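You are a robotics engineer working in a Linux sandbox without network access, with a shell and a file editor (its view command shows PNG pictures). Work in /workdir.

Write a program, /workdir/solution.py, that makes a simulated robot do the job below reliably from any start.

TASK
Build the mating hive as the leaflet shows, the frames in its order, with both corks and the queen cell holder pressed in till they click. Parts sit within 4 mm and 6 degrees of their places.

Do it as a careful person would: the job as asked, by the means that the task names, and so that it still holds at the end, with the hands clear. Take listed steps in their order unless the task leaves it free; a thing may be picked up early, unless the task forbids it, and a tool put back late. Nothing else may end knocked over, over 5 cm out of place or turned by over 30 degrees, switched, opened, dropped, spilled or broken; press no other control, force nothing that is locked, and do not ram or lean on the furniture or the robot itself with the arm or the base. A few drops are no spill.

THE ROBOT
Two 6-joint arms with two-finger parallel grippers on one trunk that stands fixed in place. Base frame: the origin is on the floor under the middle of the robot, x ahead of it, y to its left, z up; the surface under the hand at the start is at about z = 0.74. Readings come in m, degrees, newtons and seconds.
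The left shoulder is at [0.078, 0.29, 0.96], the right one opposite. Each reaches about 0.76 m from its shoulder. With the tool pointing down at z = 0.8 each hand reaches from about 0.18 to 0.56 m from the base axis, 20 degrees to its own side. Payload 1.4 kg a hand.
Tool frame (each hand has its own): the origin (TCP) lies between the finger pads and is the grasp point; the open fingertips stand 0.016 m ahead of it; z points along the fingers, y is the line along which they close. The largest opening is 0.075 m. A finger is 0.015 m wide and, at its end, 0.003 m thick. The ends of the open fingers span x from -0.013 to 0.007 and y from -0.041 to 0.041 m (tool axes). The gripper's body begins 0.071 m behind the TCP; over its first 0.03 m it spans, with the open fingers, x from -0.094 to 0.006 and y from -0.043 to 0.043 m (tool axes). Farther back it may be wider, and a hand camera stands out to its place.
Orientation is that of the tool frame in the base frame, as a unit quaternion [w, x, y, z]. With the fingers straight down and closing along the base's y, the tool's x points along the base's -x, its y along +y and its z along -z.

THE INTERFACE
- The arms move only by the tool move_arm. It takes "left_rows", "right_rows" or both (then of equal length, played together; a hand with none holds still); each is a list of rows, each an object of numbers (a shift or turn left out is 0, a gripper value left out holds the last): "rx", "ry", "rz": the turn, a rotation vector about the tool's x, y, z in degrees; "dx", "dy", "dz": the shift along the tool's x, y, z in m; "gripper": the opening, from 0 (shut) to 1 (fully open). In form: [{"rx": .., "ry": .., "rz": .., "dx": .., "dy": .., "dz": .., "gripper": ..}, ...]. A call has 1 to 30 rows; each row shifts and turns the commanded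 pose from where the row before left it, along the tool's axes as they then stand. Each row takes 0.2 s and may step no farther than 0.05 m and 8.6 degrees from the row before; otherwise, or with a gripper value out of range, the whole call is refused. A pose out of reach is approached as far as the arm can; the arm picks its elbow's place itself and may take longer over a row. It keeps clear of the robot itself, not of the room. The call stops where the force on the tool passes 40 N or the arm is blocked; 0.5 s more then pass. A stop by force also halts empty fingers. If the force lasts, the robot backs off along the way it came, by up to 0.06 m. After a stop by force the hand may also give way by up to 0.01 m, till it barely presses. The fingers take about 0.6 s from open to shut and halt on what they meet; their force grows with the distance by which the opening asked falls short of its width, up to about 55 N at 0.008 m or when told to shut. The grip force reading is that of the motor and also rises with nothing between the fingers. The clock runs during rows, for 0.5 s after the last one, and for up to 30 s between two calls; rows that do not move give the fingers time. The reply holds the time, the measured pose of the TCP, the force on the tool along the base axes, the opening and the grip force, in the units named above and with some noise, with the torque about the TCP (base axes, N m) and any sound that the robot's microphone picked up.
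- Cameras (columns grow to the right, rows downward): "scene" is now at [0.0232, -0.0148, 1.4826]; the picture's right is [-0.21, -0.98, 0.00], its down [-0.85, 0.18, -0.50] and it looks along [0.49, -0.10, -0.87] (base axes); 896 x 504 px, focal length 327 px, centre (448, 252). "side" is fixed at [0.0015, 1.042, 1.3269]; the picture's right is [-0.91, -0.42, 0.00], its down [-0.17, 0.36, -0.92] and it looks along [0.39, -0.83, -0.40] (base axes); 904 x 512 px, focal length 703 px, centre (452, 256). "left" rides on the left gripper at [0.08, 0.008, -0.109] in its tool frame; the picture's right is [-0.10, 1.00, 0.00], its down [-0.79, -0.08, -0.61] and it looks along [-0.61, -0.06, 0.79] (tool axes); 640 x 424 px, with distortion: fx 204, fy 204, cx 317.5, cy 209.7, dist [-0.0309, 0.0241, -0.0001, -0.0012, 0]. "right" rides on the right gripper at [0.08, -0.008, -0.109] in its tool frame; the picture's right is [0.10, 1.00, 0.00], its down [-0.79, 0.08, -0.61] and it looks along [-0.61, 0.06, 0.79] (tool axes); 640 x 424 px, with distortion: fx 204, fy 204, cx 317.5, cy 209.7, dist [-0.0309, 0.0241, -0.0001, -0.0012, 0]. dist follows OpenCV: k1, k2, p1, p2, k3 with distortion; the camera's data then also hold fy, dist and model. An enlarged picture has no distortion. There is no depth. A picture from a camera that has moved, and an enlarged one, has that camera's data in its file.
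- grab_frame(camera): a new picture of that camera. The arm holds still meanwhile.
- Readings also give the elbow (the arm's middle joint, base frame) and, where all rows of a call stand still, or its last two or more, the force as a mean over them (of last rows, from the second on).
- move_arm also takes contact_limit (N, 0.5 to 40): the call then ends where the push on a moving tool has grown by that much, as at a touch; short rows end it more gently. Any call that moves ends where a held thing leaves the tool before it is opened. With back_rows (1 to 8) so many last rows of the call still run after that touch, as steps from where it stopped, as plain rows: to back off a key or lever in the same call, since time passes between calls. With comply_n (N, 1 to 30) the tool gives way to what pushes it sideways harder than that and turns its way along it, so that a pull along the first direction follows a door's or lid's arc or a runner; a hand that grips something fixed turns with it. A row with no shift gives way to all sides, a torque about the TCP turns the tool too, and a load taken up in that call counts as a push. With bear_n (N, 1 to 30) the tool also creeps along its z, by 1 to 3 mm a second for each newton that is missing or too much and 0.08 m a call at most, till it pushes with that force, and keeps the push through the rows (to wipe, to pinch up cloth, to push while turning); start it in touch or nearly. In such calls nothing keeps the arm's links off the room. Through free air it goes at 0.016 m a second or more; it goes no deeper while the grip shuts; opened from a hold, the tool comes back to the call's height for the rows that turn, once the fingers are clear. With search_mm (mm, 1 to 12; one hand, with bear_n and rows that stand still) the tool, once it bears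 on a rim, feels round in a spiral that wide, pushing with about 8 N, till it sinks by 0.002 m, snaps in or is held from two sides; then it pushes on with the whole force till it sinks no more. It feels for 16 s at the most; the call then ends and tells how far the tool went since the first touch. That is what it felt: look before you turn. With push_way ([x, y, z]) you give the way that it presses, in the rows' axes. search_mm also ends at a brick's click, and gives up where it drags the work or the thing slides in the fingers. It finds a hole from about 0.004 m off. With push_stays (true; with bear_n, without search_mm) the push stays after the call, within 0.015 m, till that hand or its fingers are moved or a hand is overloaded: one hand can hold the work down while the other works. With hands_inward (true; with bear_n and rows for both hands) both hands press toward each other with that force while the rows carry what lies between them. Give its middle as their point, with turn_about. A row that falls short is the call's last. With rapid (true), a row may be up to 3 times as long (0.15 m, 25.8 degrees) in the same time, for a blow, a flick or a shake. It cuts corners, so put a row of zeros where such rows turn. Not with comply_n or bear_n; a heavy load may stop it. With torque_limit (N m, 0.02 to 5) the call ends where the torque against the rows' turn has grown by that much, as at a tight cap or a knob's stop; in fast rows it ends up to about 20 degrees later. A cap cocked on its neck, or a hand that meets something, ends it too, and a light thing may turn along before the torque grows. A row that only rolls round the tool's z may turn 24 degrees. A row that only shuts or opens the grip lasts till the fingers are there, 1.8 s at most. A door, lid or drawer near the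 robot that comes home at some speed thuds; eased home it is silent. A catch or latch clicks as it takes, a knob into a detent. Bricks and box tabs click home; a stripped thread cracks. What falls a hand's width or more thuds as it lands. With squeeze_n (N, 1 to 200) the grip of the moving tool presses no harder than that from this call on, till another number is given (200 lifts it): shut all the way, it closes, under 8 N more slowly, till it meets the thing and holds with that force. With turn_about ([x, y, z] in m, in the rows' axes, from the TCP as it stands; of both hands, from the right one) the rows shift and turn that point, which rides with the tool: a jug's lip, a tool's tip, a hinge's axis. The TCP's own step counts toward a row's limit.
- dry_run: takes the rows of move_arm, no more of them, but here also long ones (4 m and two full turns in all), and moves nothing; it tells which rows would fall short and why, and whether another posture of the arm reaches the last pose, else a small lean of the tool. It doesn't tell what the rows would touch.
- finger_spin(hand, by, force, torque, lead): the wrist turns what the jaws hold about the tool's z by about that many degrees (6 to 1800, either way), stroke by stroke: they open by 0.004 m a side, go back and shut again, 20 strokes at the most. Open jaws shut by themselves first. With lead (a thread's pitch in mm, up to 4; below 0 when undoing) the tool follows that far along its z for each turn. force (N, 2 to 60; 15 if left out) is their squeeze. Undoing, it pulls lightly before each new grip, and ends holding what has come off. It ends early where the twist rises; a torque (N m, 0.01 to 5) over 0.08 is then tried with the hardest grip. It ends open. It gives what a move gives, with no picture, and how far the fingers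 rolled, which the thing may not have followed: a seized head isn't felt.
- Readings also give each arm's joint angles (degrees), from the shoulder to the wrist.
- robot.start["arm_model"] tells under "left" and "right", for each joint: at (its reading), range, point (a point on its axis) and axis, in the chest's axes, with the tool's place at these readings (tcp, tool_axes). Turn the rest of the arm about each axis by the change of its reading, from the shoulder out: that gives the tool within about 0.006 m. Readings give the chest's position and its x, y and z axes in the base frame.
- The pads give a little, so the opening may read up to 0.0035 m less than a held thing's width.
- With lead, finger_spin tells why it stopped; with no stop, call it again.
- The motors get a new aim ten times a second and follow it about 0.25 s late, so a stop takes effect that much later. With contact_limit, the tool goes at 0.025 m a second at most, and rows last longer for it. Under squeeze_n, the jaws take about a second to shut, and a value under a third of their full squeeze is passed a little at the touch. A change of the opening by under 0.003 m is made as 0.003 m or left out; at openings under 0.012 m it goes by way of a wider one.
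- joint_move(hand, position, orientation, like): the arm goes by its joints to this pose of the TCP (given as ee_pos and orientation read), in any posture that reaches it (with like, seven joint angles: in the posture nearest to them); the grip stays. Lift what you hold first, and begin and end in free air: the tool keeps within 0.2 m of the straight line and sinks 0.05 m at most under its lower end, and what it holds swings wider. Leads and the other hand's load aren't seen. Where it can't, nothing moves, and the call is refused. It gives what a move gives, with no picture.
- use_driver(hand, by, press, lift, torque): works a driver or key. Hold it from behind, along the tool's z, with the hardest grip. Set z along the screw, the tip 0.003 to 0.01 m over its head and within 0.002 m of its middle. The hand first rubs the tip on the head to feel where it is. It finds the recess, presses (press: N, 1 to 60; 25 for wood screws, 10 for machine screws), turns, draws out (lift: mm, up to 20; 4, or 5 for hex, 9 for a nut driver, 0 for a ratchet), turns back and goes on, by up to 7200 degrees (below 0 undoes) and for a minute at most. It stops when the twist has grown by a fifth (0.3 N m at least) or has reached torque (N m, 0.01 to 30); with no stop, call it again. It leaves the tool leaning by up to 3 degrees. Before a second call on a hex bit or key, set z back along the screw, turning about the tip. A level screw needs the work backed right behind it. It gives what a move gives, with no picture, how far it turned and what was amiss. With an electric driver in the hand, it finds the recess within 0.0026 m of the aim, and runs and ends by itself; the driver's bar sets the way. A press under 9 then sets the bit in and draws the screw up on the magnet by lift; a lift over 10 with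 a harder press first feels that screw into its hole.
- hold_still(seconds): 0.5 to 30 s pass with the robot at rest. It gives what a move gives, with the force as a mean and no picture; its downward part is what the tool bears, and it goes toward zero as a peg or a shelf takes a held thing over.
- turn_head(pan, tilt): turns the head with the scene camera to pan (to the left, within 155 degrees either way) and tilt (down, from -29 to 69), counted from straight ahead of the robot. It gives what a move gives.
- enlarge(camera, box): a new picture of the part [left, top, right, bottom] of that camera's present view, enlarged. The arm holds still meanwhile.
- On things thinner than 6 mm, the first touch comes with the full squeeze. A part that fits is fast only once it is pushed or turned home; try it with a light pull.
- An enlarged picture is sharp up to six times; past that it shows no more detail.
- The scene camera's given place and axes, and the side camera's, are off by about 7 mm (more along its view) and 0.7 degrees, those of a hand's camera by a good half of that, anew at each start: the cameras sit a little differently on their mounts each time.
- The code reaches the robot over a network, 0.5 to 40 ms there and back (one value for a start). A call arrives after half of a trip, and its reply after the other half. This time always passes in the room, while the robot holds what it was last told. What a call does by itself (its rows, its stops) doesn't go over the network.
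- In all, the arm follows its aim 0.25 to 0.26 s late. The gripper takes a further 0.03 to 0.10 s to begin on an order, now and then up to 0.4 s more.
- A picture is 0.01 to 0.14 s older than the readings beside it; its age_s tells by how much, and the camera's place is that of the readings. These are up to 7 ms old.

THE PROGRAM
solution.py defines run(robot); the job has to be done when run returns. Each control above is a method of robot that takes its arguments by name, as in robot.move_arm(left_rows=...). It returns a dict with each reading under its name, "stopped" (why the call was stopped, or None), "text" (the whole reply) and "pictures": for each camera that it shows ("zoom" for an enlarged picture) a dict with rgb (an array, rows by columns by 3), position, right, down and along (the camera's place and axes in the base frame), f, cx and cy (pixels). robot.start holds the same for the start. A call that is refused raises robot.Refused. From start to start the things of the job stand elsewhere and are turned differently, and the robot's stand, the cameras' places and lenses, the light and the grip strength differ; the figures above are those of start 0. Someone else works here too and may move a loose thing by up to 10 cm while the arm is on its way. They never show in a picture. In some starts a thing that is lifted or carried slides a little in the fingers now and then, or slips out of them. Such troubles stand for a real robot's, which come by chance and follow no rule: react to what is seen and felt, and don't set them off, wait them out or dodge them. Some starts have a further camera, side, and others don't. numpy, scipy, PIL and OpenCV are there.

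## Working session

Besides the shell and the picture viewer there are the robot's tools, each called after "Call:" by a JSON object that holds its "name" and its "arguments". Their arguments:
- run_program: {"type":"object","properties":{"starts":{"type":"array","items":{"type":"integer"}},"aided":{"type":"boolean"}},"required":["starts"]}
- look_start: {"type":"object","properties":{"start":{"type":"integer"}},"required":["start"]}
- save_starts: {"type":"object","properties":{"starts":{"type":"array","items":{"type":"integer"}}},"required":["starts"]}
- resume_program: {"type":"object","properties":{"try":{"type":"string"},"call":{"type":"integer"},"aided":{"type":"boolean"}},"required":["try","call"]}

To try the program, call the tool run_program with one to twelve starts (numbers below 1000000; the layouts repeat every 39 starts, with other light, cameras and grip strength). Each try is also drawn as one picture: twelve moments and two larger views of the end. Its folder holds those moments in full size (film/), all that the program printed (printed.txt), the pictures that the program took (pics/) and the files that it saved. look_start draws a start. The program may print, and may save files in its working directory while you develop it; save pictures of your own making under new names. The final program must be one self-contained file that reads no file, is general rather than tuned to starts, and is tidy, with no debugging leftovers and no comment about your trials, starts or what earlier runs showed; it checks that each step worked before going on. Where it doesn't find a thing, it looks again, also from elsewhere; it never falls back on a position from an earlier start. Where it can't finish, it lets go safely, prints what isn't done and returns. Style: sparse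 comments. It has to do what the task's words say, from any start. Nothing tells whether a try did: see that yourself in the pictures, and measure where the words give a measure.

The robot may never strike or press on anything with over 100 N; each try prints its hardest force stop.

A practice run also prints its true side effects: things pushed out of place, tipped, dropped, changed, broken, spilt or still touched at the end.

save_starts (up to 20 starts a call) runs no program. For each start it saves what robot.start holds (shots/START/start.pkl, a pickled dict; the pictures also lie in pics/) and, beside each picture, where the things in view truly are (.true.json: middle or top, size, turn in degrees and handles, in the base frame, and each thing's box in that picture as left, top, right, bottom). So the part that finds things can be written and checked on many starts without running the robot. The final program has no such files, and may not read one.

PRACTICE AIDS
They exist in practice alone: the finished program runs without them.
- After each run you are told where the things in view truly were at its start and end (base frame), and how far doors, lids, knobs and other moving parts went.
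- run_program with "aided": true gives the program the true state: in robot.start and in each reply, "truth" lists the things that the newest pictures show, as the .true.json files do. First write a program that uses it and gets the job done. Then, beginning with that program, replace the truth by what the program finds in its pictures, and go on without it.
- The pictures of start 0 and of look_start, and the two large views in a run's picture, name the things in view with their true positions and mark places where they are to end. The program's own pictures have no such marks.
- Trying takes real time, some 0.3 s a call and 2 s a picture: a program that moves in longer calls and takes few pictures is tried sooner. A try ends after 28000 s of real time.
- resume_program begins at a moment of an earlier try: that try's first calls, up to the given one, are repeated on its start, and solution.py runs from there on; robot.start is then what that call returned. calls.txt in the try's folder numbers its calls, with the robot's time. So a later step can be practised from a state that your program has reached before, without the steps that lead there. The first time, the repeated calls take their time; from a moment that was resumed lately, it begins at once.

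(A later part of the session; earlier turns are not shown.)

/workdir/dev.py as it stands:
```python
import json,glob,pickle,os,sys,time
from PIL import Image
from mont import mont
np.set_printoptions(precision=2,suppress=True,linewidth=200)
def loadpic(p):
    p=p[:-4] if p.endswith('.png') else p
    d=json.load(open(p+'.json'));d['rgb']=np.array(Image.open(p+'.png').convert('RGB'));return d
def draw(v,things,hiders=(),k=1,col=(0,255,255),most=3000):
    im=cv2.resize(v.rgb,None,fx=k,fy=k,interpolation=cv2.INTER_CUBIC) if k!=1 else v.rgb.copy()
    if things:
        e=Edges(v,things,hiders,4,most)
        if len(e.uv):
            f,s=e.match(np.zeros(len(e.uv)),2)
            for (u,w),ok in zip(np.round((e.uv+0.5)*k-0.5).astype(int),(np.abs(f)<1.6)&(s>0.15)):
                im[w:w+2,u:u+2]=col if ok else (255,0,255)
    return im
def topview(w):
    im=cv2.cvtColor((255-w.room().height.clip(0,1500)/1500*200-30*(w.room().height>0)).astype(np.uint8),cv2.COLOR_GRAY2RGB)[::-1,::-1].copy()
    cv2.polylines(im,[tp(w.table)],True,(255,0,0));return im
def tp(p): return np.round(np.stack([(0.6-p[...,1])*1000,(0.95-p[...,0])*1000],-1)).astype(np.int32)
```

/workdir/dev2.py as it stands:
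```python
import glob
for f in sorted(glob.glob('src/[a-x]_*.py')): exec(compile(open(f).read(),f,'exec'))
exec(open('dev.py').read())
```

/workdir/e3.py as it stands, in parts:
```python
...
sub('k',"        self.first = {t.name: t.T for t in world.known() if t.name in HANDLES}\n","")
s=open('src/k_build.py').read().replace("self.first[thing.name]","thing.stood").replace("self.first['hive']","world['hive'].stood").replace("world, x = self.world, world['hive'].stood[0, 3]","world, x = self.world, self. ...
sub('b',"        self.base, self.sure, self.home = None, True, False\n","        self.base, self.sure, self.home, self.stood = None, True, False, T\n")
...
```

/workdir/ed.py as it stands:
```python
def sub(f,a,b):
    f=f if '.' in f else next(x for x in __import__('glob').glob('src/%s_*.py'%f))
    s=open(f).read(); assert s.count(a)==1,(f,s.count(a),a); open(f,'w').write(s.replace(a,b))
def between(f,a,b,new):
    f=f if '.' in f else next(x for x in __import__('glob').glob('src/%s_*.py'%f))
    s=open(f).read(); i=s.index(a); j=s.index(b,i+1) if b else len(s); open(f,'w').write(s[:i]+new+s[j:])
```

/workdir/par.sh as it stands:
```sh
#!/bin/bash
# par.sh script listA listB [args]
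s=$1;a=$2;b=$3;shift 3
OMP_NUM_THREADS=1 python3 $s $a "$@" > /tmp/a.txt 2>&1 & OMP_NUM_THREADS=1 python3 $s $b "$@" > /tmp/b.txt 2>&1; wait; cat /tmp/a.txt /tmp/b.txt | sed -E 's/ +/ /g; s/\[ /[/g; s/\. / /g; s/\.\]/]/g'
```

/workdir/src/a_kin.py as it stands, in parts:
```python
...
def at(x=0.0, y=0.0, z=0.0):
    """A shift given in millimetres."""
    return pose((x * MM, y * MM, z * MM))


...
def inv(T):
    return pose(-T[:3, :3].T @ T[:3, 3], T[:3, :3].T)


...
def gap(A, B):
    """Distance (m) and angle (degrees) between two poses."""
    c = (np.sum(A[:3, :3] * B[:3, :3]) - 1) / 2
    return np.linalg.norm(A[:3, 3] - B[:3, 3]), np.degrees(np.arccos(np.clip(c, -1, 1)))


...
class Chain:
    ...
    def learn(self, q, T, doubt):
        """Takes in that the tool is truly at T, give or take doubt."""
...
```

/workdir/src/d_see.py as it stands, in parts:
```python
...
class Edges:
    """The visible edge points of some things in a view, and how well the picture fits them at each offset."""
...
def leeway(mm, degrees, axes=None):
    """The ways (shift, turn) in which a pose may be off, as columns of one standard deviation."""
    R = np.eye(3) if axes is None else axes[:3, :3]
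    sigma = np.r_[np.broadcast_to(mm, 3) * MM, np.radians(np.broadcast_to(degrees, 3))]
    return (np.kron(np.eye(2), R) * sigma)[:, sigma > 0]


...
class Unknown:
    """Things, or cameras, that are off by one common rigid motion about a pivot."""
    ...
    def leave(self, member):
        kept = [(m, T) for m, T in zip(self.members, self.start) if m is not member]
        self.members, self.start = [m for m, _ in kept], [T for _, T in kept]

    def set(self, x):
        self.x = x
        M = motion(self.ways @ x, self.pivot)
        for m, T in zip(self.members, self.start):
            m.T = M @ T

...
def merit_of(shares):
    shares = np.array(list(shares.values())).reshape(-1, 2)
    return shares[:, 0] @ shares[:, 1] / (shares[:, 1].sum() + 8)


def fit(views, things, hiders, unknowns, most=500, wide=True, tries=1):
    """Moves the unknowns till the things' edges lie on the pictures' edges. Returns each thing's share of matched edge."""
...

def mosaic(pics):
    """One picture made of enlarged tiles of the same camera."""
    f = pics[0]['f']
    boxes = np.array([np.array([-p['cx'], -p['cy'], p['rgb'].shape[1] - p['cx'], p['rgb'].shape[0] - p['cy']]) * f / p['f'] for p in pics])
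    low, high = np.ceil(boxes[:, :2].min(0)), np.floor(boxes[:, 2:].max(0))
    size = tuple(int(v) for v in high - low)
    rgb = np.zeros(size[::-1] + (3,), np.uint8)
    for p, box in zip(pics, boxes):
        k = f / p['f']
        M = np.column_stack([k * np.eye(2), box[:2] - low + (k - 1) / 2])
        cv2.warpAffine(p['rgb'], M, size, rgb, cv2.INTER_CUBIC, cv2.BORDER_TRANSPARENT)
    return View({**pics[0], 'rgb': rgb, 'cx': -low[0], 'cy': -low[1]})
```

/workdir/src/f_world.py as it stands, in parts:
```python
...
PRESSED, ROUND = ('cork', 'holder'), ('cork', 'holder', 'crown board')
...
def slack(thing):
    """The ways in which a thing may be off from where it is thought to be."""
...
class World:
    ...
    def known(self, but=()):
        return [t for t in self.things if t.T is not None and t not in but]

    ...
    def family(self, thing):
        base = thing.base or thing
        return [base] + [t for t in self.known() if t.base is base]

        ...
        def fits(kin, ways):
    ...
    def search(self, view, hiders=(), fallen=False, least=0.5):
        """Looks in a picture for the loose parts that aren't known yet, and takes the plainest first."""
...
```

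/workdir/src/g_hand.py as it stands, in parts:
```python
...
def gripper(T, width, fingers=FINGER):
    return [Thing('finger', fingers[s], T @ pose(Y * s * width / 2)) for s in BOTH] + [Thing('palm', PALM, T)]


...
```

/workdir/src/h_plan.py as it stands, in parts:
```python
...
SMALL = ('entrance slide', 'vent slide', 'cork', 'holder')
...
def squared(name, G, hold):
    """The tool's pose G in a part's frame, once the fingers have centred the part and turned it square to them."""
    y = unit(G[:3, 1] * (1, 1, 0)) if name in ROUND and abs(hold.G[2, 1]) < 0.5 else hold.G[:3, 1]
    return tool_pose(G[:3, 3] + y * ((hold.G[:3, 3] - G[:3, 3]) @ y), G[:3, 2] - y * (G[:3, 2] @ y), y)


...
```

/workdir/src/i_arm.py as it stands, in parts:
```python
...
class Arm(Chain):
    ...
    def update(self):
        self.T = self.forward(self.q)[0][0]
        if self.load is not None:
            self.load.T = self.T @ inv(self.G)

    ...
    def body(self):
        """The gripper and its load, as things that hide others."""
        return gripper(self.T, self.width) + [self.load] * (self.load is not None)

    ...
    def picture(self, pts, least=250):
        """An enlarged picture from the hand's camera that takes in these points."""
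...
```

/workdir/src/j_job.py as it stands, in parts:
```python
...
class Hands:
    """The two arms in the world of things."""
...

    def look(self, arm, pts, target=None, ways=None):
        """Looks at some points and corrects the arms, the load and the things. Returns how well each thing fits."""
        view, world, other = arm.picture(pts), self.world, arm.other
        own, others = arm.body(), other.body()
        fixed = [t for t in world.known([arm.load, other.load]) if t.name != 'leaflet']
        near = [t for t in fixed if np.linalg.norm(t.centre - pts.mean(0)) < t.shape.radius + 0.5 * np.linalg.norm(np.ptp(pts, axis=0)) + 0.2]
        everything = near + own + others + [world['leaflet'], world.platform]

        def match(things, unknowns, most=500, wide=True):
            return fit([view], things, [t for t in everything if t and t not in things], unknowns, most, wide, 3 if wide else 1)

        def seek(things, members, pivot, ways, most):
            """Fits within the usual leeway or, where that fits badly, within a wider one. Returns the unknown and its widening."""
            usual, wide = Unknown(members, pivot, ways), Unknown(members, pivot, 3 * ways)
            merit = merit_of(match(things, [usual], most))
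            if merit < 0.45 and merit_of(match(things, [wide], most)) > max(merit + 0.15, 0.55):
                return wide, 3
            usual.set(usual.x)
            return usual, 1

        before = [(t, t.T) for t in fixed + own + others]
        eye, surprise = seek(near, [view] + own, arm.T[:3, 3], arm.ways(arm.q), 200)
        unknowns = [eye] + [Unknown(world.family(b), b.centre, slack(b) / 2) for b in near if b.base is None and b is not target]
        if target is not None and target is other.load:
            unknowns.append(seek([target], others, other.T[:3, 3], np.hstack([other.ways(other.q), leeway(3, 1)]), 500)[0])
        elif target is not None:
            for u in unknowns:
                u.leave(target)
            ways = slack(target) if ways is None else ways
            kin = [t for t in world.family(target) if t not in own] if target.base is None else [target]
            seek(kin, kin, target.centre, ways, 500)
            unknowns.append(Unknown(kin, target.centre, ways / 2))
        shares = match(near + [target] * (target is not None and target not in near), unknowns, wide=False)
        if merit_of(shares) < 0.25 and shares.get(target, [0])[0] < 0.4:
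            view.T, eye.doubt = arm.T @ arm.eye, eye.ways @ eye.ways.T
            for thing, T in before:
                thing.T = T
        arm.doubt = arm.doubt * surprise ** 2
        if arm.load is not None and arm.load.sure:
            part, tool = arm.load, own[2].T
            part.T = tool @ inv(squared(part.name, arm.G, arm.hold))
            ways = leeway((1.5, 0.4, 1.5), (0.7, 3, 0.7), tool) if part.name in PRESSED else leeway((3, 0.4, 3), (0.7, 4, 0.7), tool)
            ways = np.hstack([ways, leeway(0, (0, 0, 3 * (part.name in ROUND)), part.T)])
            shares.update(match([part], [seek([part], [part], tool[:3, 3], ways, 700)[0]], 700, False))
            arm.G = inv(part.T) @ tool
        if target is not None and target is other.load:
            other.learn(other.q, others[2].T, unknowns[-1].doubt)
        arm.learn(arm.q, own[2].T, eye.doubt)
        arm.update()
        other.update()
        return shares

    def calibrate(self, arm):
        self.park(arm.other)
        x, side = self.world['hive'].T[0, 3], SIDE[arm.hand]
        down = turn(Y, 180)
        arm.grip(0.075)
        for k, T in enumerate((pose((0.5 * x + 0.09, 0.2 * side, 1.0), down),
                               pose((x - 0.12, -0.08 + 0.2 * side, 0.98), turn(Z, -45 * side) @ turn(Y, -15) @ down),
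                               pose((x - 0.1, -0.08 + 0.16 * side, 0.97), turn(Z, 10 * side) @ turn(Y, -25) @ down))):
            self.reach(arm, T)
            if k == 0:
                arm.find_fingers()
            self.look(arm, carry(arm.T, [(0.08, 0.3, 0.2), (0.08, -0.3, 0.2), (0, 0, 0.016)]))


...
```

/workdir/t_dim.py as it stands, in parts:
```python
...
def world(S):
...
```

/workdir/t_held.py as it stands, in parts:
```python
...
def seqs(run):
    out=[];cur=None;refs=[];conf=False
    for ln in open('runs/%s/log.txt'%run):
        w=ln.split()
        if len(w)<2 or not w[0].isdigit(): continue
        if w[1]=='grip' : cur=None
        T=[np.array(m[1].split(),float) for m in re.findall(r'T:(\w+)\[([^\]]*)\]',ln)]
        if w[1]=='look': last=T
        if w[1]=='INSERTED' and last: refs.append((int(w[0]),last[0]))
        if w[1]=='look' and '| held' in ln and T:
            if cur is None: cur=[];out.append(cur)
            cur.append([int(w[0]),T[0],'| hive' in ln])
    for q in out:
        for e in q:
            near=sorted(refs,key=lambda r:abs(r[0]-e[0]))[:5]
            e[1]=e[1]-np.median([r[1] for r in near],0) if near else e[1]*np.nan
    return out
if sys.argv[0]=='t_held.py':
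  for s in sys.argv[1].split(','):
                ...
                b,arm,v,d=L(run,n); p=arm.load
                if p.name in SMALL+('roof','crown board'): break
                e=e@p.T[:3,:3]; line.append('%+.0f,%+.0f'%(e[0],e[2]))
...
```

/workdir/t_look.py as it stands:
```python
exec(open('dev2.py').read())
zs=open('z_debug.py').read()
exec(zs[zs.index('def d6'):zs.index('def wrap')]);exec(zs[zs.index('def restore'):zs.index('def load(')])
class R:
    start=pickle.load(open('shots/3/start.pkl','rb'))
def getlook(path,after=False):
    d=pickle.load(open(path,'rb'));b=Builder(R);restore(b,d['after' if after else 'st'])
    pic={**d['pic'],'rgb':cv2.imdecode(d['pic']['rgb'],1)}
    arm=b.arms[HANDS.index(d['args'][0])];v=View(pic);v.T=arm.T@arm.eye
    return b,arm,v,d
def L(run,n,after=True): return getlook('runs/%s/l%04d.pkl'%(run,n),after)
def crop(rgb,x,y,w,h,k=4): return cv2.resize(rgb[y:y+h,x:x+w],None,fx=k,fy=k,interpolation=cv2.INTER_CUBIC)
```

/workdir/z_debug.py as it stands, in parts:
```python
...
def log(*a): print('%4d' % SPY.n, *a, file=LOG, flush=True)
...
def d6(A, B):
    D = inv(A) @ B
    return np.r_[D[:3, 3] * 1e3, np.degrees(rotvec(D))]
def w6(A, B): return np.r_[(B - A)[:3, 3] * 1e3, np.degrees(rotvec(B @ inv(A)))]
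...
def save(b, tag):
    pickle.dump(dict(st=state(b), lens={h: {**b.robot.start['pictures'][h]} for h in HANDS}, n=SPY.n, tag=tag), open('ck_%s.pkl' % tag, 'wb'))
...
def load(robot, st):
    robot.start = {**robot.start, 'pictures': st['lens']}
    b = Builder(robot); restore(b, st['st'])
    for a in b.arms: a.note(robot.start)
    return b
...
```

View /tmp/m.jpg

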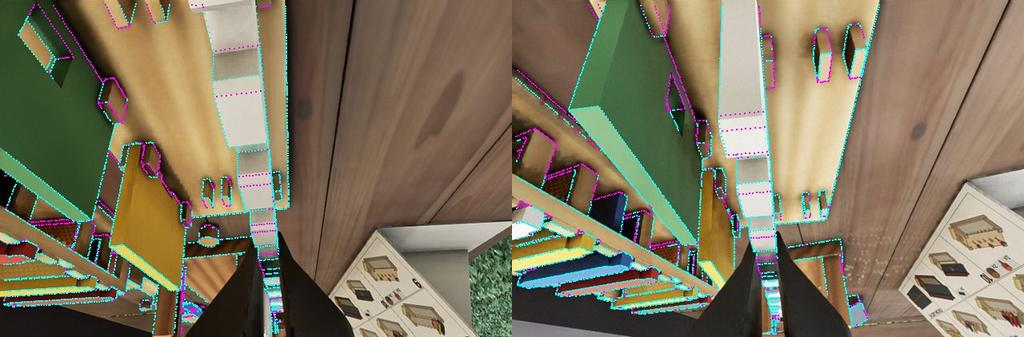

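```bash
cd /workdir; cat > t_tmp.py <<'E'
exec(open('t_look.py').read())
np.set_printoptions(precision=1,suppress=True,linewidth=200)
ims=[]
for run,n0,n in (('016_start11',172,172),('016_start11',172,175),('016_start18',225,225)):
    b0,a0,_,_=L(run,n0,False); G0=a0.G
    b,arm,v,d=L(run,n); part=arm.load; tool=arm.T
    hid=b.world.known([part])+gripper(arm.T,arm.width)
    for dx,dz in ((0,0),(0,2),(-3,2),(-3,0),(3,0),(-5,0),(-7,0)):
        part.T=tool@at(dx,0,dz)@inv(G0)
        ways=leeway((3,0.4,3),(0.7,4,0.7),tool)
        sh=fit([v],[part],hid,[Unknown([part],tool[:3,3],ways)],700,False)
        sh=fit([v],[part],hid,[Unknown([part],tool[:3,3],ways)],700,False)
        print(run,n,dx,dz,'%.3f/%d'%sh[part],d6(G0,inv(part.T)@tool))
        if (dx,dz)==(0,0) and n==n0:
            e=Edges(v,[part],hid,4,1500); im=v.rgb.copy(); f,s=e.match(np.zeros(len(e.uv)),2)
            big=cv2.resize(im[:330,200:400],None,fx=2.5,fy=2.5,interpolation=cv2.INTER_CUBIC); raw=big.copy()
            for (u,w),ok in zip(e.uv,(np.abs(f)<1.6)&(s>0.15)): cv2.circle(big,(int((u+.5-200)*2.5),int((w+.5)*2.5)),1,(0,200,255) if ok else (255,0,255),-1)
            ims.append(big)
            if len(ims)==1: ims.append(raw)
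Image.fromarray(np.hstack(ims)).save('/tmp/m.jpg',quality=90)
E
python3 t_tmp.py
```

```text
016_start11 172 0 0 0.739/458 [-1.  -0.2  1.5  0.8 -0.7 -0.4]
016_start11 172 0 2 0.736/463 [-1.1 -0.2  1.7  0.5 -0.9 -0.2]
016_start11 172 -3 2 0.692/463 [-1.4 -0.4  2.7 -0.6 -1.3  0.4]
016_start11 172 -3 0 0.582/458 [ 0.1 -0.6  4.  -0.7 -0.5  0.6]
016_start11 172 3 0 0.762/460 [-4.  -0.5  5.3 -0.7 -1.   0.5]
016_start11 172 -5 0 0.505/458 [ 1.  -0.6  3.2 -0.7 -0.6  0.6]
016_start11 172 -7 0 0.455/457 [ 7.2 -0.7  0.9 -0.7  0.1  0.6]
016_start11 175 0 0 0.412/378 [-1.5 -0.9  3.4 -0.5 -1.   0.4]
016_start11 175 0 2 0.479/388 [-3.  -0.9  1.5 -0.5  0.9  0.4]
016_start11 175 -3 2 0.483/454 [ 2.8 -0.9 -2.7 -0.4 -0.2  0.4]
016_start11 175 -3 0 0.377/386 [ 2.6 -1.1  1.7 -0.4  0.1  0.5]
016_start11 175 3 0 0.590/459 [-3.6 -0.8 -0.2 -0.4 -0.4  0.3]
016_start11 175 -5 0 0.526/443 [ 2.2 -1.   4.5 -0.4 -2.8  0.5]
016_start11 175 -7 0 0.528/364 [ 3.6 -1.   3.4 -0.4 -3.2  0.5]
016_start18 225 0 0 0.688/450 [-0.7  0.   0.1 -0.   0.3 -0.1]
016_start18 225 0 2 0.688/450 [-0.7  0.   0.1 -0.   0.3 -0.1]
016_start18 225 -3 2 0.688/450 [-0.7  0.   0.1 -0.   0.3 -0.1]
016_start18 225 -3 0 0.581/449 [ 0.3 -0.2  1.4 -0.2  1.5  0.2]
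016_start18 225 3 0 0.688/450 [-0.7  0.   0.1 -0.   0.3 -0.1]
016_start18 225 -5 0 0.560/374 [ 0.4 -0.6  6.2 -0.6 -1.9  0. ]
016_start18 225 -7 0 0.494/380 [ 2.3 -0.8  7.8 -0.6 -1.1  0.2]
```

View /tmp/m.jpg

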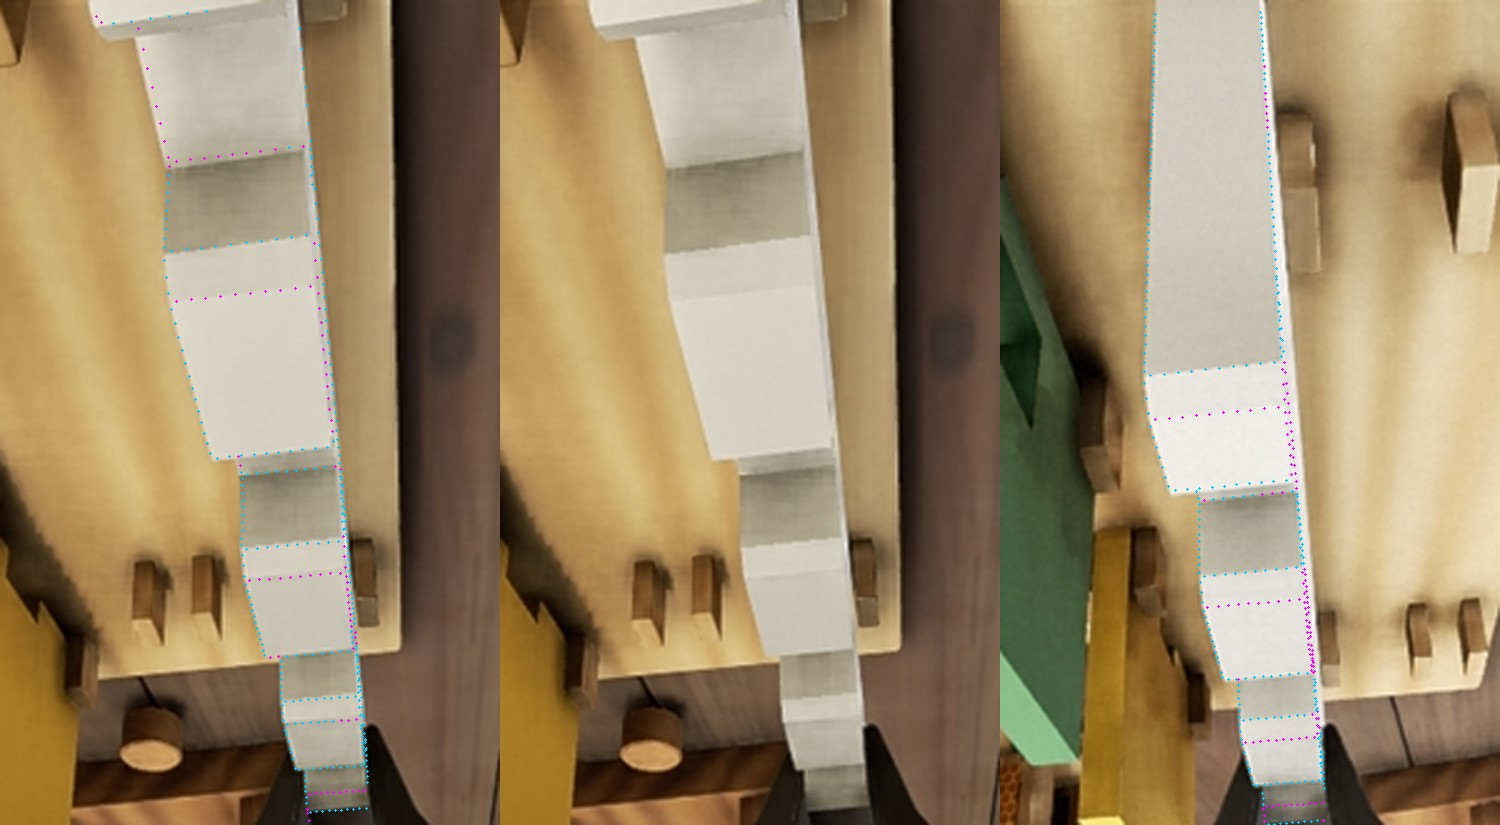

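```bash
cd /workdir; cat dev2.py | head -20; cat > e8.py <<'E'
from ed import *
between('j',"    def look(self, arm, pts","    def calibrate",'''    def look(self, arm, pts, target=None, ways=None):
        """Looks at some points and corrects the arms, the load and the things. Returns how well each thing fits."""
        view, world, other = arm.picture(pts), self.world, arm.other
        own, others = arm.body(), other.body()
        fixed = [t for t in world.known([arm.load, other.load]) if t.name != 'leaflet']
        near = [t for t in fixed if np.linalg.norm(t.centre - pts.mean(0)) < t.shape.radius + 0.5 * np.linalg.norm(np.ptp(pts, axis=0)) + 0.2]
        scene = Scene(view, near + own + others + [world['leaflet'], world.platform])
        before = [(t, t.T) for t in fixed + own + others]
        eye, surprise = scene.seek(near, [view] + own, arm.T[:3, 3], arm.ways(arm.q), 200)
        unknowns = [eye] + [Unknown(world.family(b), b.centre, slack(b) / 2) for b in near if b.base is None and b is not target]
        if target is not None and target is other.load:
            unknowns.append(scene.seek([target], others, other.T[:3, 3], np.hstack([other.ways(other.q), leeway(3, 1)]))[0])
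        elif target is not None:
            for u in unknowns:
                u.leave(target)
            ways = slack(target) if ways is None else ways
            kin = [t for t in world.family(target) if t not in own] if target.base is None else [target]
            scene.seek(kin, kin, target.centre, ways)
            unknowns.append(Unknown(kin, target.centre, ways / 2))
        shares = scene.match(near + [target] * (target is not None and target not in near), unknowns, wide=False)
        if merit_of(shares) < 0.25 and shares.get(target, [0])[0] < 0.4:
            view.T, eye.doubt = arm.T @ arm.eye, eye.ways @ eye.ways.T
            for thing, T in before:
                thing.T = T
        arm.doubt = arm.doubt * surprise ** 2
        if arm.load is not None and arm.load.sure:
            shares.update(self.find_load(arm, scene, own[2].T))
        if target is not None and target is other.load:
            other.learn(other.q, others[2].T, unknowns[-1].doubt)
        arm.learn(arm.q, own[2].T, eye.doubt)
        arm.update()
        other.update()
        return shares

    @staticmethod
    def find_load(arm, scene, tool):
        """Finds how the load sits in the fingers."""
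        part = arm.load
        part.T = tool @ inv(squared(part.name, arm.G, arm.hold))
        ways = leeway((1.5, 0.4, 1.5), (0.7, 3, 0.7), tool) if part.name in PRESSED else leeway((3, 0.4, 3), (0.7, 4, 0.7), tool)
        ways = np.hstack([ways, leeway(0, (0, 0, 3 * (part.name in ROUND)), part.T)])
        shares = scene.match([part], [scene.seek([part], [part], tool[:3, 3], ways, 700)[0]], 700, False)
        arm.G = inv(part.T) @ tool
        return shares

''')
sub('d',"def mosaic(pics):",'''class Scene:
    """A view and all that stands in it."""

    def __init__(self, view, everything):
        self.view, self.everything = view, everything

    def match(self, things, unknowns, most=500, wide=True):
        return fit([self.view], things, [t for t in self.everything if t and t not in things], unknowns, most, wide, 3 if wide else 1)

    def seek(self, things, members, pivot, ways, most=500):
        """Fits within the usual leeway or, where that fits badly, within a wider one. Returns the unknown and its widening."""
        usual, wide = Unknown(members, pivot, ways), Unknown(members, pivot, 3 * ways)
        merit = merit_of(self.match(things, [usual], most))
        if merit < 0.45 and merit_of(self.match(things, [wide], most)) > max(merit + 0.15, 0.55):
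            return wide, 3
        usual.set(usual.x)
        return usual, 1


def mosaic(pics):''')
E
python3 e8.py
cat > t_rep.py <<'E'
"""t_rep.py starts variant"""
import sys,os
exec(open('t_held.py').read())
import inspect
SRC=''.join(open(f).read() for f in sorted(glob.glob('src/[dj]_*.py')))
exec(open('variants.py').read())
for name in sys.argv[2].split(','):
  src=SRC
  for k in name.split('+'):
    for a,b_ in V.get(k,[]):
        assert a in src,(k,a); src=src.replace(a,b_)
  exec(src)
  res={}
  for s in sys.argv[1].split(','):
    run='016_start'+s
    for q in seqs(run):
        if not any(e[2] for e in q): continue
        b0,a0,_,_=L(run,q[0][0],False); G=a0.G
        if a0.load.name in SMALL+('roof','crown board'): continue
        if 'wall' not in a0.load.name and q[0][0]%3: continue
        out=[]
        for n,e,hv in q[:6]:
            b,arm,v,d=L(run,n); p=arm.load; c=p.centre
            if not p.sure: continue
            arm.G=G
            sc=Scene(v,[t for t in b.world.known([p]) if np.linalg.norm(t.centre-c)<0.4]+arm.body())
            sh=Hands.find_load(arm,sc,arm.T); G=arm.G
            if hv: out.append((*((e+(p.centre-c)*1e3)@p.T[:3,:3]),sh[p][0]))
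        if out: res[s,q[0][0],p.name]=np.array(out)
  pickle.dump(res,open('/tmp/rep_%s_%s.pkl'%(name,sys.argv[1][:2]),'wb'))
E
cat > t_repsum.py <<'E'
import pickle,glob,sys,numpy as np
np.set_printoptions(precision=2,suppress=True,linewidth=200)
for name in sys.argv[1].split(','):
    res={}
    for f in glob.glob('/tmp/rep_%s_*.pkl'%name): res.update(pickle.load(open(f,'rb')))
    line=name.ljust(8)
    for kind in ('side','vent|entr','fram|feed|dumm'):
        import re
        E=np.vstack([v for k,v in res.items() if re.search(kind,k[2]) and np.abs(v[:,:3]).max()<12])
        line+=' | %s n%d rms x%.2f y%.2f z%.2f sh%.2f'%(kind[:4],len(E),*np.sqrt((E[:,:3]**2).mean(0)),E[:,3].mean())
    print(line); print('    ',[(k[0],k[1],k[2][:4],round(v[np.abs(v[:,0]).argmax(),0])) for k,v in sorted(res.items()) if np.abs(v[:,0]).max()>2.9])
E
cat > variants.py <<'E'
V={'A':[("np.maximum(f1, f2) > 0.06)","np.maximum(f1, f2) > 0.005)")],
'B':[("        keep = clear & ((size > 0.06) | jump) &","        crowded = view.close and np.any((hit[3:5] != hit[1:3]) & (hit[1] == hit[2]), 0) & (size < 0.3)\n        keep = clear & ~np.array(crowded) & ((size > 0.06) | jump) &")],
}
E
time ./par.sh t_rep.py 0,1,5,7,8,9 10,11,12,13,14,18 base,A,B,A+B; python3 t_repsum.py base,A,B,A+B
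```

```text
import glob
for f in sorted(glob.glob('src/[a-x]_*.py')): exec(compile(open(f).read(),f,'exec'))
exec(open('dev.py').read())
base     | side n109 rms x1.97 y0.75 z0.71 sh0.80 | vent n85 rms x1.37 y1.72 z1.04 sh0.79 | fram n77 rms x1.01 y0.66 z0.95 sh0.82
     [('10', 483, 'feed', 3), ('11', 172, 'side', -7), ('18', 225, 'side', -5), ('9', 384, 'feed', -3)]
A        | side n109 rms x1.99 y0.74 z0.72 sh0.81 | vent n85 rms x1.29 y1.71 z1.05 sh0.77 | fram n77 rms x0.98 y0.69 z0.92 sh0.82
     [('10', 483, 'feed', 3), ('11', 172, 'side', -7), ('18', 225, 'side', -5), ('9', 384, 'feed', -3)]
B        | side n109 rms x2.10 y0.74 z0.66 sh0.80 | vent n85 rms x1.38 y1.72 z1.10 sh0.80 | fram n77 rms x1.02 y0.66 z0.94 sh0.82
     [('10', 483, 'feed', 3), ('11', 139, 'side', -7), ('11', 172, 'side', -6), ('18', 225, 'side', -5), ('9', 384, 'feed', -3)]
A+B      | side n109 rms x1.78 y0.76 z0.70 sh0.81 | vent n85 rms x1.30 y1.72 z1.04 sh0.78 | fram n77 rms x1.00 y0.69 z0.92 sh0.82
     [('10', 483, 'feed', 3), ('11', 172, 'side', -7), ('9', 384, 'feed', -3)]
real	2m1.522s
user	3m48.103s
sys	0m2.763s
```

```bash
cd /workdir; cat > t_tmp.py <<'E'
exec(open('t_look.py').read())
np.set_printoptions(precision=1,suppress=True,linewidth=200)
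ims=[]
run='016_start11'
b0,a0,_,_=L(run,172,False); G0=a0.G
b,arm,v,d=L(run,175); part=arm.load; tool=arm.T
hid=b.world.known([part])+gripper(arm.T,arm.width)
print(d6(squared(part.name,G0,arm.hold),arm.G), arm.width)
for T in (tool@inv(G0),part.T,None):
    big=cv2.resize(v.rgb[:380,200:400],None,fx=2.4,fy=2.4,interpolation=cv2.INTER_CUBIC)
    if T is not None:
        part.T=T
        e=Edges(v,[part],hid,4,1500); f,s=e.match(np.zeros(len(e.uv)),2)
        for (u,w),ok in zip(e.uv,(np.abs(f)<1.6)&(s>0.15)): cv2.circle(big,(int((u+.5-200)*2.4),int((w+.5)*2.4)),1,(0,100,255) if ok else (255,0,255),-1)
    ims.append(big)
Image.fromarray(np.hstack(ims)).save('/tmp/m.jpg',quality=90)
E
python3 t_tmp.py
```

```text
[-6.6 -0.7 -0.2 -0.2 -1.   0.1] 0.0093
```

View /tmp/m.jpg

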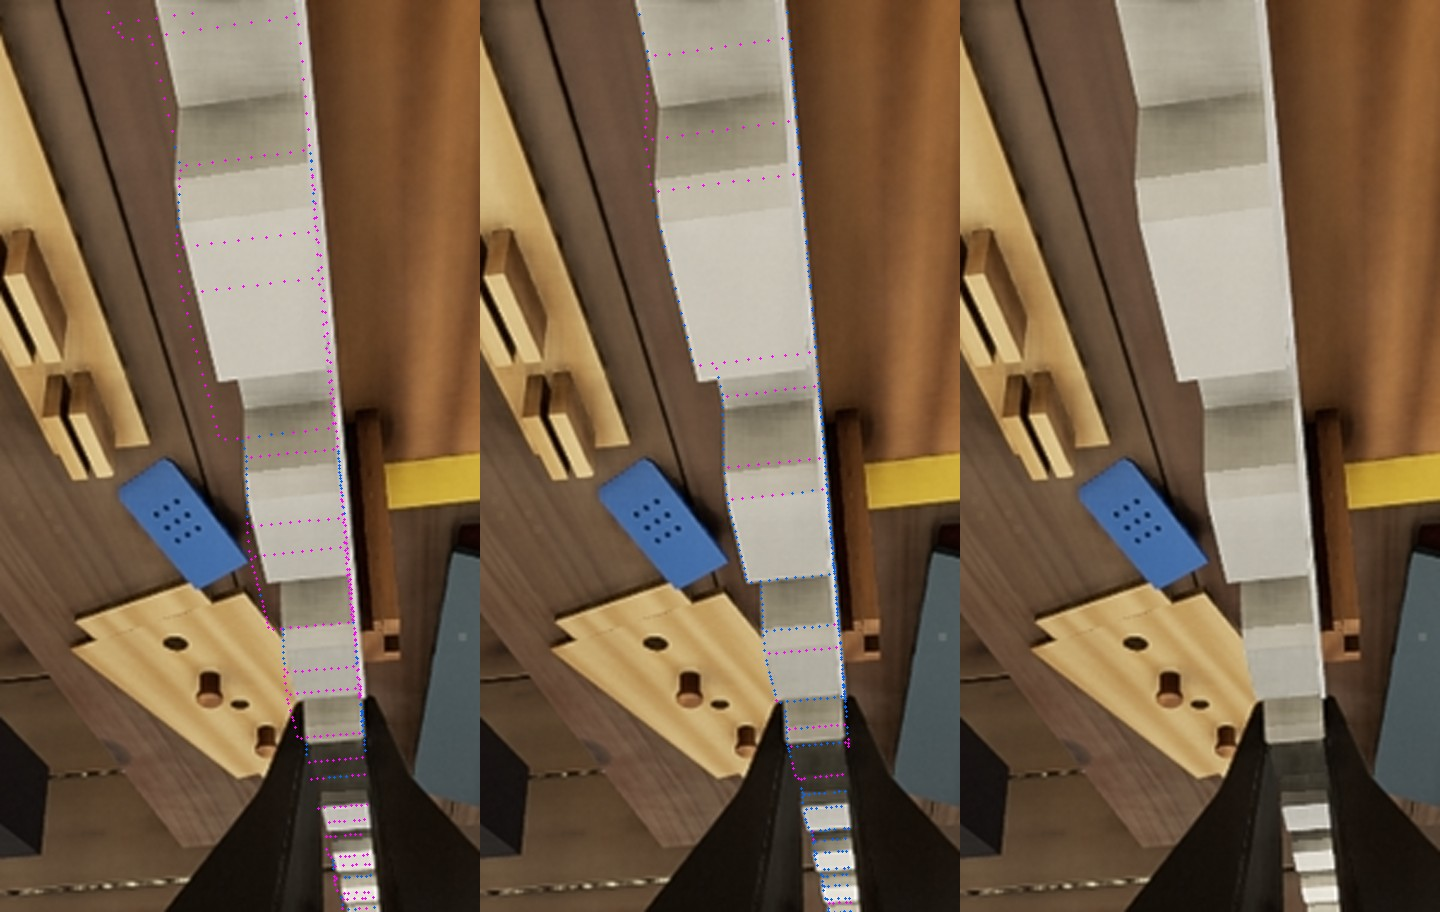

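```bash
cd /workdir; cat >> variants.py <<'E'
def bal(p): return [("        self.reach = int(reach)\n","""        if view.close and len(self.uv):
            alike = ((self.normal @ self.normal.T) ** 16 * (self.who[:, None] == self.who)) @ self.trust / np.bincount(self.who, self.trust)[self.who]
            self.trust = self.trust * (0.35 / alike.clip(0.1)) ** %s
        self.reach = int(reach)
""" % p)]
V['C']=bal(1); V['c']=bal(0.6)
E
time ./par.sh t_rep.py 0,1,5,7,8,9 10,11,12,13,14,18 C,c,A+B+C,A+B+c,A+c; python3 t_repsum.py C,c,A+B+C,A+B+c,A+c
```

```text
C        | side n109 rms x1.91 y0.73 z0.69 sh0.80 | vent n85 rms x1.33 y1.72 z0.87 sh0.83 | fram n77 rms x0.99 y0.64 z0.99 sh0.80
     [('11', 172, 'side', -7), ('18', 225, 'side', -5), ('5', 126, 'vent', 4)]
c        | side n109 rms x1.44 y0.73 z0.62 sh0.80 | vent n85 rms x1.28 y1.72 z0.89 sh0.81 | fram n77 rms x1.00 y0.65 z0.99 sh0.81
     [('11', 172, 'side', -5), ('18', 225, 'side', -5)]
A+B+C    | side n109 rms x1.04 y0.75 z0.62 sh0.81 | vent n85 rms x1.31 y1.71 z0.89 sh0.83 | fram n77 rms x1.00 y0.66 z0.97 sh0.81
     []
A+B+c    | side n109 rms x1.05 y0.75 z0.62 sh0.81 | vent n85 rms x1.28 y1.71 z0.91 sh0.80 | fram n77 rms x1.00 y0.67 z0.93 sh0.81
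     [('10', 483, 'feed', 3)]
A+c      | side n109 rms x1.34 y0.74 z0.62 sh0.80 | vent n85 rms x1.32 y1.71 z0.90 sh0.79 | fram n77 rms x0.98 y0.67 z0.94 sh0.81
     [('18', 225, 'side', -5), ('5', 126, 'vent', 3)]
real	3m18.687s
user	6m7.770s
sys	0m4.915s
```

```bash
cd /workdir; cat > t_all.py <<'E'
"""t_all.py starts variants every : replays whole looks"""
import sys,os
exec(open('t_held.py').read())
SRC=''.join(open(f).read() for f in sorted(glob.glob('src/[dj]_*.py')))+open('src/k_build.py').read()
exec(open('variants.py').read())
R0=os.environ.get('R','016')
for name in sys.argv[2].split(','):
  src=SRC
  for k in name.split('+'):
    for a,b_ in V.get(k,[]):
        assert a in src,(k,a); src=src.replace(a,b_)
  exec(src)
  res={}
  for s in sys.argv[1].split(','):
    run=R0+'_start'+s; TT={}
    for ln in open('runs/%s/log.txt'%run):
        w=ln.split()
        if len(w)>2 and w[1]=='look': TT[int(w[0])]=[(m[0],np.array(m[1].split(),float)) for m in re.findall(r'T:(\w+)\[([^\]]*)\]',ln)]
    for n in sorted(TT)[::int(sys.argv[3])]:
        b,arm,v,d=L(run,n,False); b2,arm2,_,_=L(run,n)
        def picture(pts,least=250): arm.view=v; v.T=arm.T@arm.eye; return v
        arm.picture=picture
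        h,pts,k,a,kw=d['args']; tg=None if k is None else b.world.things[k]
        t0=time.process_time(); sh=b.look(arm,pts,tg,*a,**kw)
        r=dict(arm=arm.T,m=merit_of(sh),t=time.process_time()-t0)
        for tag,t,t2 in (('held',arm.load,arm2.load),('tg',tg,None if k is None else b2.world.things[k])):
            if t is not None:
                e=[x for nm,x in TT[n] if nm==t.name[:4]]
                r[tag]=(t.name,sh.get(t,(0,0)),t.T,e[0]+(t.centre-t2.centre)*1e3 if e else None)
        res[s,n]=r
  pickle.dump(res,open('/tmp/all_%s_%s.pkl'%(name,sys.argv[1][:2]),'wb'))
E
cat > t_allsum.py <<'E'
exec(open('t_look.py').read())
np.set_printoptions(precision=1,suppress=True,linewidth=200)
def get(name):
    res={}
    for f in glob.glob('/tmp/all_%s_*.pkl'%name): res.update(pickle.load(open(f,'rb')))
    return res
A,B=get(sys.argv[1]),get(sys.argv[2]); ks=sorted(set(A)&set(B))
print(len(ks),'time',np.mean([A[k]['t'] for k in ks]).round(2),np.mean([B[k]['t'] for k in ks]).round(2),'arm diff pct',np.percentile([gap(A[k]['arm'],B[k]['arm'])[0]*1e3 for k in ks],[50,90,99]))
by=collections.defaultdict(list)
for k in ks:
    if gap(A[k]['arm'],B[k]['arm'])[0]>0.002: print('ARM',k,w6(A[k]['arm'],B[k]['arm']),'%.2f %.2f'%(A[k]['m'],B[k]['m']))
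    for tag in ('held','tg'):
        if tag in A[k]:
            a,b=A[k][tag],B[k][tag]
            if a[1][1]>=20: by[tag,a[0]].append((a[1][0],b[1][0]))
            if gap(a[2],b[2])[0]>0.002 or abs(a[1][0]-b[1][0])>0.25 and a[1][1]>=20: print(k,tag,a[0],'%.2f/%d %.2f/%d'%(*a[1],*b[1]),w6(a[2],b[2]),a[3],b[3])
for k,v in sorted(by.items()): print(k[0],k[1][:9],len(v),(np.percentile(v,[10,50],axis=0).T.ravel()*100).round(),end='; ')
E
sed -i 's/^import re$/import re,time/' t_held.py; time ./par.sh t_all.py 0,1,5,7,8,9 10,11,12,13,14,18 base,A+B+C 6; python3 t_allsum.py base A+B+C | sed -E 's/ +/ /g; s/\[ /[/g; s/\. / /g; s/\.\]/]/g'
```

```text
469 time 0.66 0.77 arm diff pct [0.2 0.5 1.1]
('0', 702) tg vent slide 0.76/138 0.85/139 [2.2 -0.6 5 -4.7 -1 1.9] [-2 8 1] [-0.8 7.4 3.4]
('0', 717) tg vent slide 0.54/207 0.69/229 [0.5 2.1 -1.1 1.3 0 1 ] [-2 6 2] [-1.6 7.4 1.1]
('1', 71) held side wall 0.85/499 0.80/406 [-2 0.7 0.2 -0.2 0.4 0.4] [0 9 0] [-1.7 9.9 0.2]
('1', 162) tg hive 0.82/88 0.38/88 [0.8 -1.2 -0.2 0 0 0.3] None None
('1', 174) held vent wall 0.69/220 0.70/200 [-6.1 -1.4 -2.2 -0.7 2.8 -0.1] [3 12 1] [-0.8 11.2 -1.3]
('1', 174) tg hive 0.69/74 0.44/76 [0.5 -0.7 -0.1 0 0 0.2] None None
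('1', 188) held vent wall 0.76/218 0.58/194 [-3.6 -0.8 -1.8 -0.6 2.6 -0.3] [3 12 3] [1.5 11.7 1.1]
('1', 188) tg hive 0.77/72 0.39/67 [0.8 -0.9 -0.2 0 0 0.2] None None
('1', 200) held vent wall 0.76/211 0.78/187 [-7.7 -1.7 -3 -0.9 3.4 -0 ] [4 12 2] [-0.9 11 -1.1]
('1', 200) tg hive 0.85/75 0.44/61 [1 -1.1 -0.2 0 0 0.3] None None
('1', 213) held vent wall 0.81/198 0.75/185 [-6.5 -1.3 -2.7 -0.8 3 -0.1] [3 12 2] [-1.1 11.3 -0.8]
('1', 213) tg hive 0.85/84 0.42/72 [0.8 -1 -0.2 0 0 0.3] None None
('1', 226) held vent wall 0.80/194 0.72/182 [-6.7 -1.4 -2.3 -0.8 3.3 -0.1] [2 11 2] [-2.1 10.2 -0.4]
('1', 226) tg hive 0.76/77 0.36/78 [1.6 -1.1 -0.3 -0 0 -0.1] None None
('1', 239) tg hive 0.81/76 0.44/65 [1 -0.2 -0.1 -0 0 -0.1] None None
('10', 399) tg entrance slide 0.88/160 0.87/190 [-0.3 -1.8 -1 -0.1 -0 1.1] [-2 1 2] [-2.5 -1.4 1 ]
('13', 127) tg hive 0.96/97 0.65/87 [0.5 -0.6 -0.2 -0 0 0.1] None None
('13', 480) held honey frame 0.78/194 0.60/203 [3.7 1.8 -1.9 1.1 -1.2 -0.2] [-1 4 3] [1.9 5 1.1]
('14', 699) tg honey frame 0.89/181 0.85/198 [0.2 2.4 -3.7 1.5 0.7 0.1] [-14 -17 4] [-13.3 -15.7 0.3]
('14', 773) tg dark frame 0.64/199 0.79/205 [0 0.3 -3.1 0 0.6 0.1] [-15 -14 4] [-14.5 -13.7 0.9]
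('14', 802) tg dark frame 0.86/184 0.82/209 [0.2 -0.7 -3.5 -0.6 0.6 0 ] [-14 -15 4] [-13.4 -15.3 0.5]
('18', 230) held side wall 0.81/453 0.69/362 [-0.1 -3 -0.9 -0.4 -0.1 0.3] [4 3 1] [3.9 0.3 0.1]
('18', 408) tg hive 0.65/171 0.40/153 [-0.8 0.3 0.1 0 -0 0.5] None None
('18', 421) tg hive 0.60/168 0.32/148 [-1 0.2 0.2 0 -0 0.6] None None
('18', 448) tg hive 0.62/163 0.32/152 [-1 0.3 0.2 0 -0 0.6] None None
('18', 460) tg hive 0.62/163 0.34/144 [-1.1 0.3 0.2 0 -0 0.7] None None
('18', 556) tg entrance slide 0.63/129 0.84/129 [-1.7 1 2.5 2.4 0.3 1.4] [6 -1 0] [5.1 -0.5 1.4]
ARM ('7', 36) [-1.4 -0.2 3 0 -0.2 -0 ] 0.75 0.93
('7', 36) tg vent slide 0.65/212 0.93/159 [-1.4 -1.8 -1.7 -1.7 3.7 -1.3] [0 -5 4] [-1.4 -6 4.5]
('7', 133) held side wall 0.79/417 0.86/321 [-3.6 0.1 0.2 0 2.2 0.1] [1 -5 0] [-0.8 -4.9 0.1]
('8', 432) held entrance slide 0.80/118 0.77/119 [-0 -2.2 0.6 -2 0.1 0 ] [2 5 0] [2 3.9 0.9]
('8', 907) tg cork 0.83/115 0.74/121 [-0.3 0.1 2.2 0.1 -0 -0 ] None None
('9', 186) tg hive 0.83/133 0.57/104 [0.4 -0.2 0 0 0 0.3] None None
('9', 414) tg hive 0.30/90 0.55/89 [-0.1 0.1 0 0 0 0 ] None None
held cork 9 [41 66 41 63]; held crown boa 8 [73 78 77 79]; held dark fram 20 [72 86 71 85]; held dummy 6 [67 75 69 78]; held entrance 16 [68 80 66 80]; held entrance 13 [73 77 77 85]; held feeder 8 [29 74 23 71]; held holder 5 [65 74 65 79]; held honey fra 18 [77 83 70 80]; held roof 3 [95 97 95 98]; held side wall 37 [63 81 69 77]; held vent slid 20 [72 81 66 78]; held vent wall 17 [69 76 65 78]; held wax frame 7 [79 86 72 87]; tg cork 21 [66 78 66 78]; tg crown boa 16 [70 80 71 81]; tg dark fram 29 [67 86 75 84]; tg dummy 8 [87 89 81 87]; tg entrance 14 [70 79 72 82]; tg entrance 25 [72 81 63 84]; tg feeder 11 [71 80 58 72]; tg hive 97 [34 74 32 67]; tg holder 28 [77 84 76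 82]; tg honey fra 17 [75 83 71 84]; tg roof 2 [49 58 59 66]; tg side wall 30 [68 90 73 89]; tg vent slid 37 [65 78 67 75]; tg vent wall 25 [38 69 35 68]; tg wax frame 11 [66 89 71 87]; 
real	6m4.697s
user	11m41.342s
sys	0m3.410s
```

```bash
cd /workdir; cat >> variants.py <<'E'
def bal2(w): return [("        self.reach = int(reach)\n","""        if view.close and len(self.uv):
            total = lambda w: np.bincount(self.who, w)[self.who]
            alike = ((self.normal @ self.normal.T) ** 16 * (self.who[:, None] == self.who)) @ self.trust / total(self.trust)
            even = self.trust / alike.clip(0.1)
            self.trust = even * total(self.trust) / total(even) * np.array([%s if t.base in things else 1 for t in things])[self.who]
        self.reach = int(reach)
""" % w)]
V['D']=bal2(0.4)
E
time ./par.sh t_all.py 1,7,9 13,18,10 A+B+D 6; python3 t_allsum.py base A+B+D | sed -E 's/ +/ /g; s/\[ /[/g; s/\. / /g; s/\.\]/]/g'; ./par.sh t_rep.py 0,1,5,7,8,9 10,11,12,13,14,18 A+B+D; python3 t_repsum.py A+B+D
```

```text
247 time 0.67 0.84 arm diff pct [0.2 0.5 1.6]
('1', 71) held side wall 0.85/499 0.80/406 [-1.9 0.7 0.2 -0.2 0.3 0.4] [0 9 0] [-1.7 9.9 0.2]
('1', 174) held vent wall 0.69/220 0.72/198 [-5.1 -1.4 -2.6 -0.7 3 -0.3] [3 12 1] [0.3 11.2 -1.7]
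('1', 188) held vent wall 0.76/218 0.69/190 [-6.3 -1.7 -3.1 -1 4.1 -0.4] [3 12 3] [0 11.1 -0.3]
('1', 200) held vent wall 0.76/211 0.78/187 [-7.5 -1.8 -3.1 -0.8 3.4 -0.1] [4 12 2] [-0.8 10.9 -1.2]
('1', 213) held vent wall 0.81/198 0.75/185 [-6.3 -1.5 -2.8 -0.7 2.9 -0.1] [3 12 2] [-1 11 -0.9]
('1', 226) held vent wall 0.80/194 0.72/181 [-6.6 -1.7 -2.6 -0.8 3.7 -0.1] [2 11 2] [-1.6 9.9 -0.8]
('10', 399) tg entrance slide 0.88/160 0.94/183 [-0.2 -1.7 -1 -0.1 -0.1 1.2] [-2 1 2] [-2.5 -1.4 0.9]
('13', 480) held honey frame 0.78/194 0.60/203 [3.6 1.9 -1.9 1.2 -1.2 -0.2] [-1 4 3] [1.8 5.1 1.1]
('18', 230) held side wall 0.81/453 0.70/362 [-0.1 -3.1 -0.9 -0.4 -0.1 0.3] [4 3 1] [3.8 0.2 0.1]
('18', 556) tg entrance slide 0.63/129 0.84/129 [-1.6 1.1 2.4 2.3 0.3 1.4] [6 -1 0] [5.1 -0.5 1.3]
ARM ('7', 36) [-1.4 -0.2 3 0 -0.2 -0 ] 0.75 0.93
('7', 36) tg vent slide 0.65/212 0.93/159 [-1.4 -1.8 -1.7 -1.7 3.7 -1.3] [0 -5 4] [-1.4 -6 4.5]
('7', 133) held side wall 0.79/417 0.87/321 [-3.5 0.2 0.2 -0 2.2 0.2] [1 -5 0] [-0.7 -4.8 0.1]
('7', 573) tg hive 0.53/92 0.85/91 [0.1 -0.1 0 0 -0 -0 ] None None
('9', 414) tg hive 0.30/90 0.62/88 [-0.2 0.2 0.2 0 0 0 ] None None
held cork 6 [41 56 41 56]; held crown boa 6 [72 76 76 79]; held dark fram 10 [63 87 69 87]; held dummy 3 [66 67 68 72]; held entrance 9 [67 79 69 79]; held entrance 9 [72 76 80 82]; held feeder 2 [80 81 78 80]; held holder 4 [73 78 77 79]; held honey fra 12 [76 84 70 82]; held roof 2 [97 97 98 98]; held side wall 23 [61 81 67 79]; held vent slid 3 [76 91 67 90]; held vent wall 12 [69 78 72 78]; held wax frame 4 [76 85 76 84]; tg cork 12 [67 77 67 79]; tg crown boa 9 [69 74 70 74]; tg dark fram 19 [73 86 77 86]; tg dummy 4 [85 88 84 89]; tg entrance 6 [66 83 74 81]; tg entrance 13 [72 84 64 82]; tg feeder 7 [76 84 65 81]; tg hive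 60 [37 76 50 80]; tg holder 19 [77 84 76 83]; tg honey fra 7 [75 86 71 87]; tg side wall 18 [68 91 74 89]; tg vent slid 11 [74 77 66 72]; tg vent wall 10 [49 71 58 74]; tg wax frame 8 [64 89 70 87]; A+B+D    | side n109 rms x1.59 y0.76 z0.68 sh0.81 | vent n85 rms x1.30 y1.72 z0.89 sh0.83 | fram n77 rms x1.08 y0.67 z1.00 sh0.81
     [('11', 172, 'side', -7), ('9', 384, 'feed', -5)]
real	1m59.564s
user	3m33.520s
sys	0m1.826s
```

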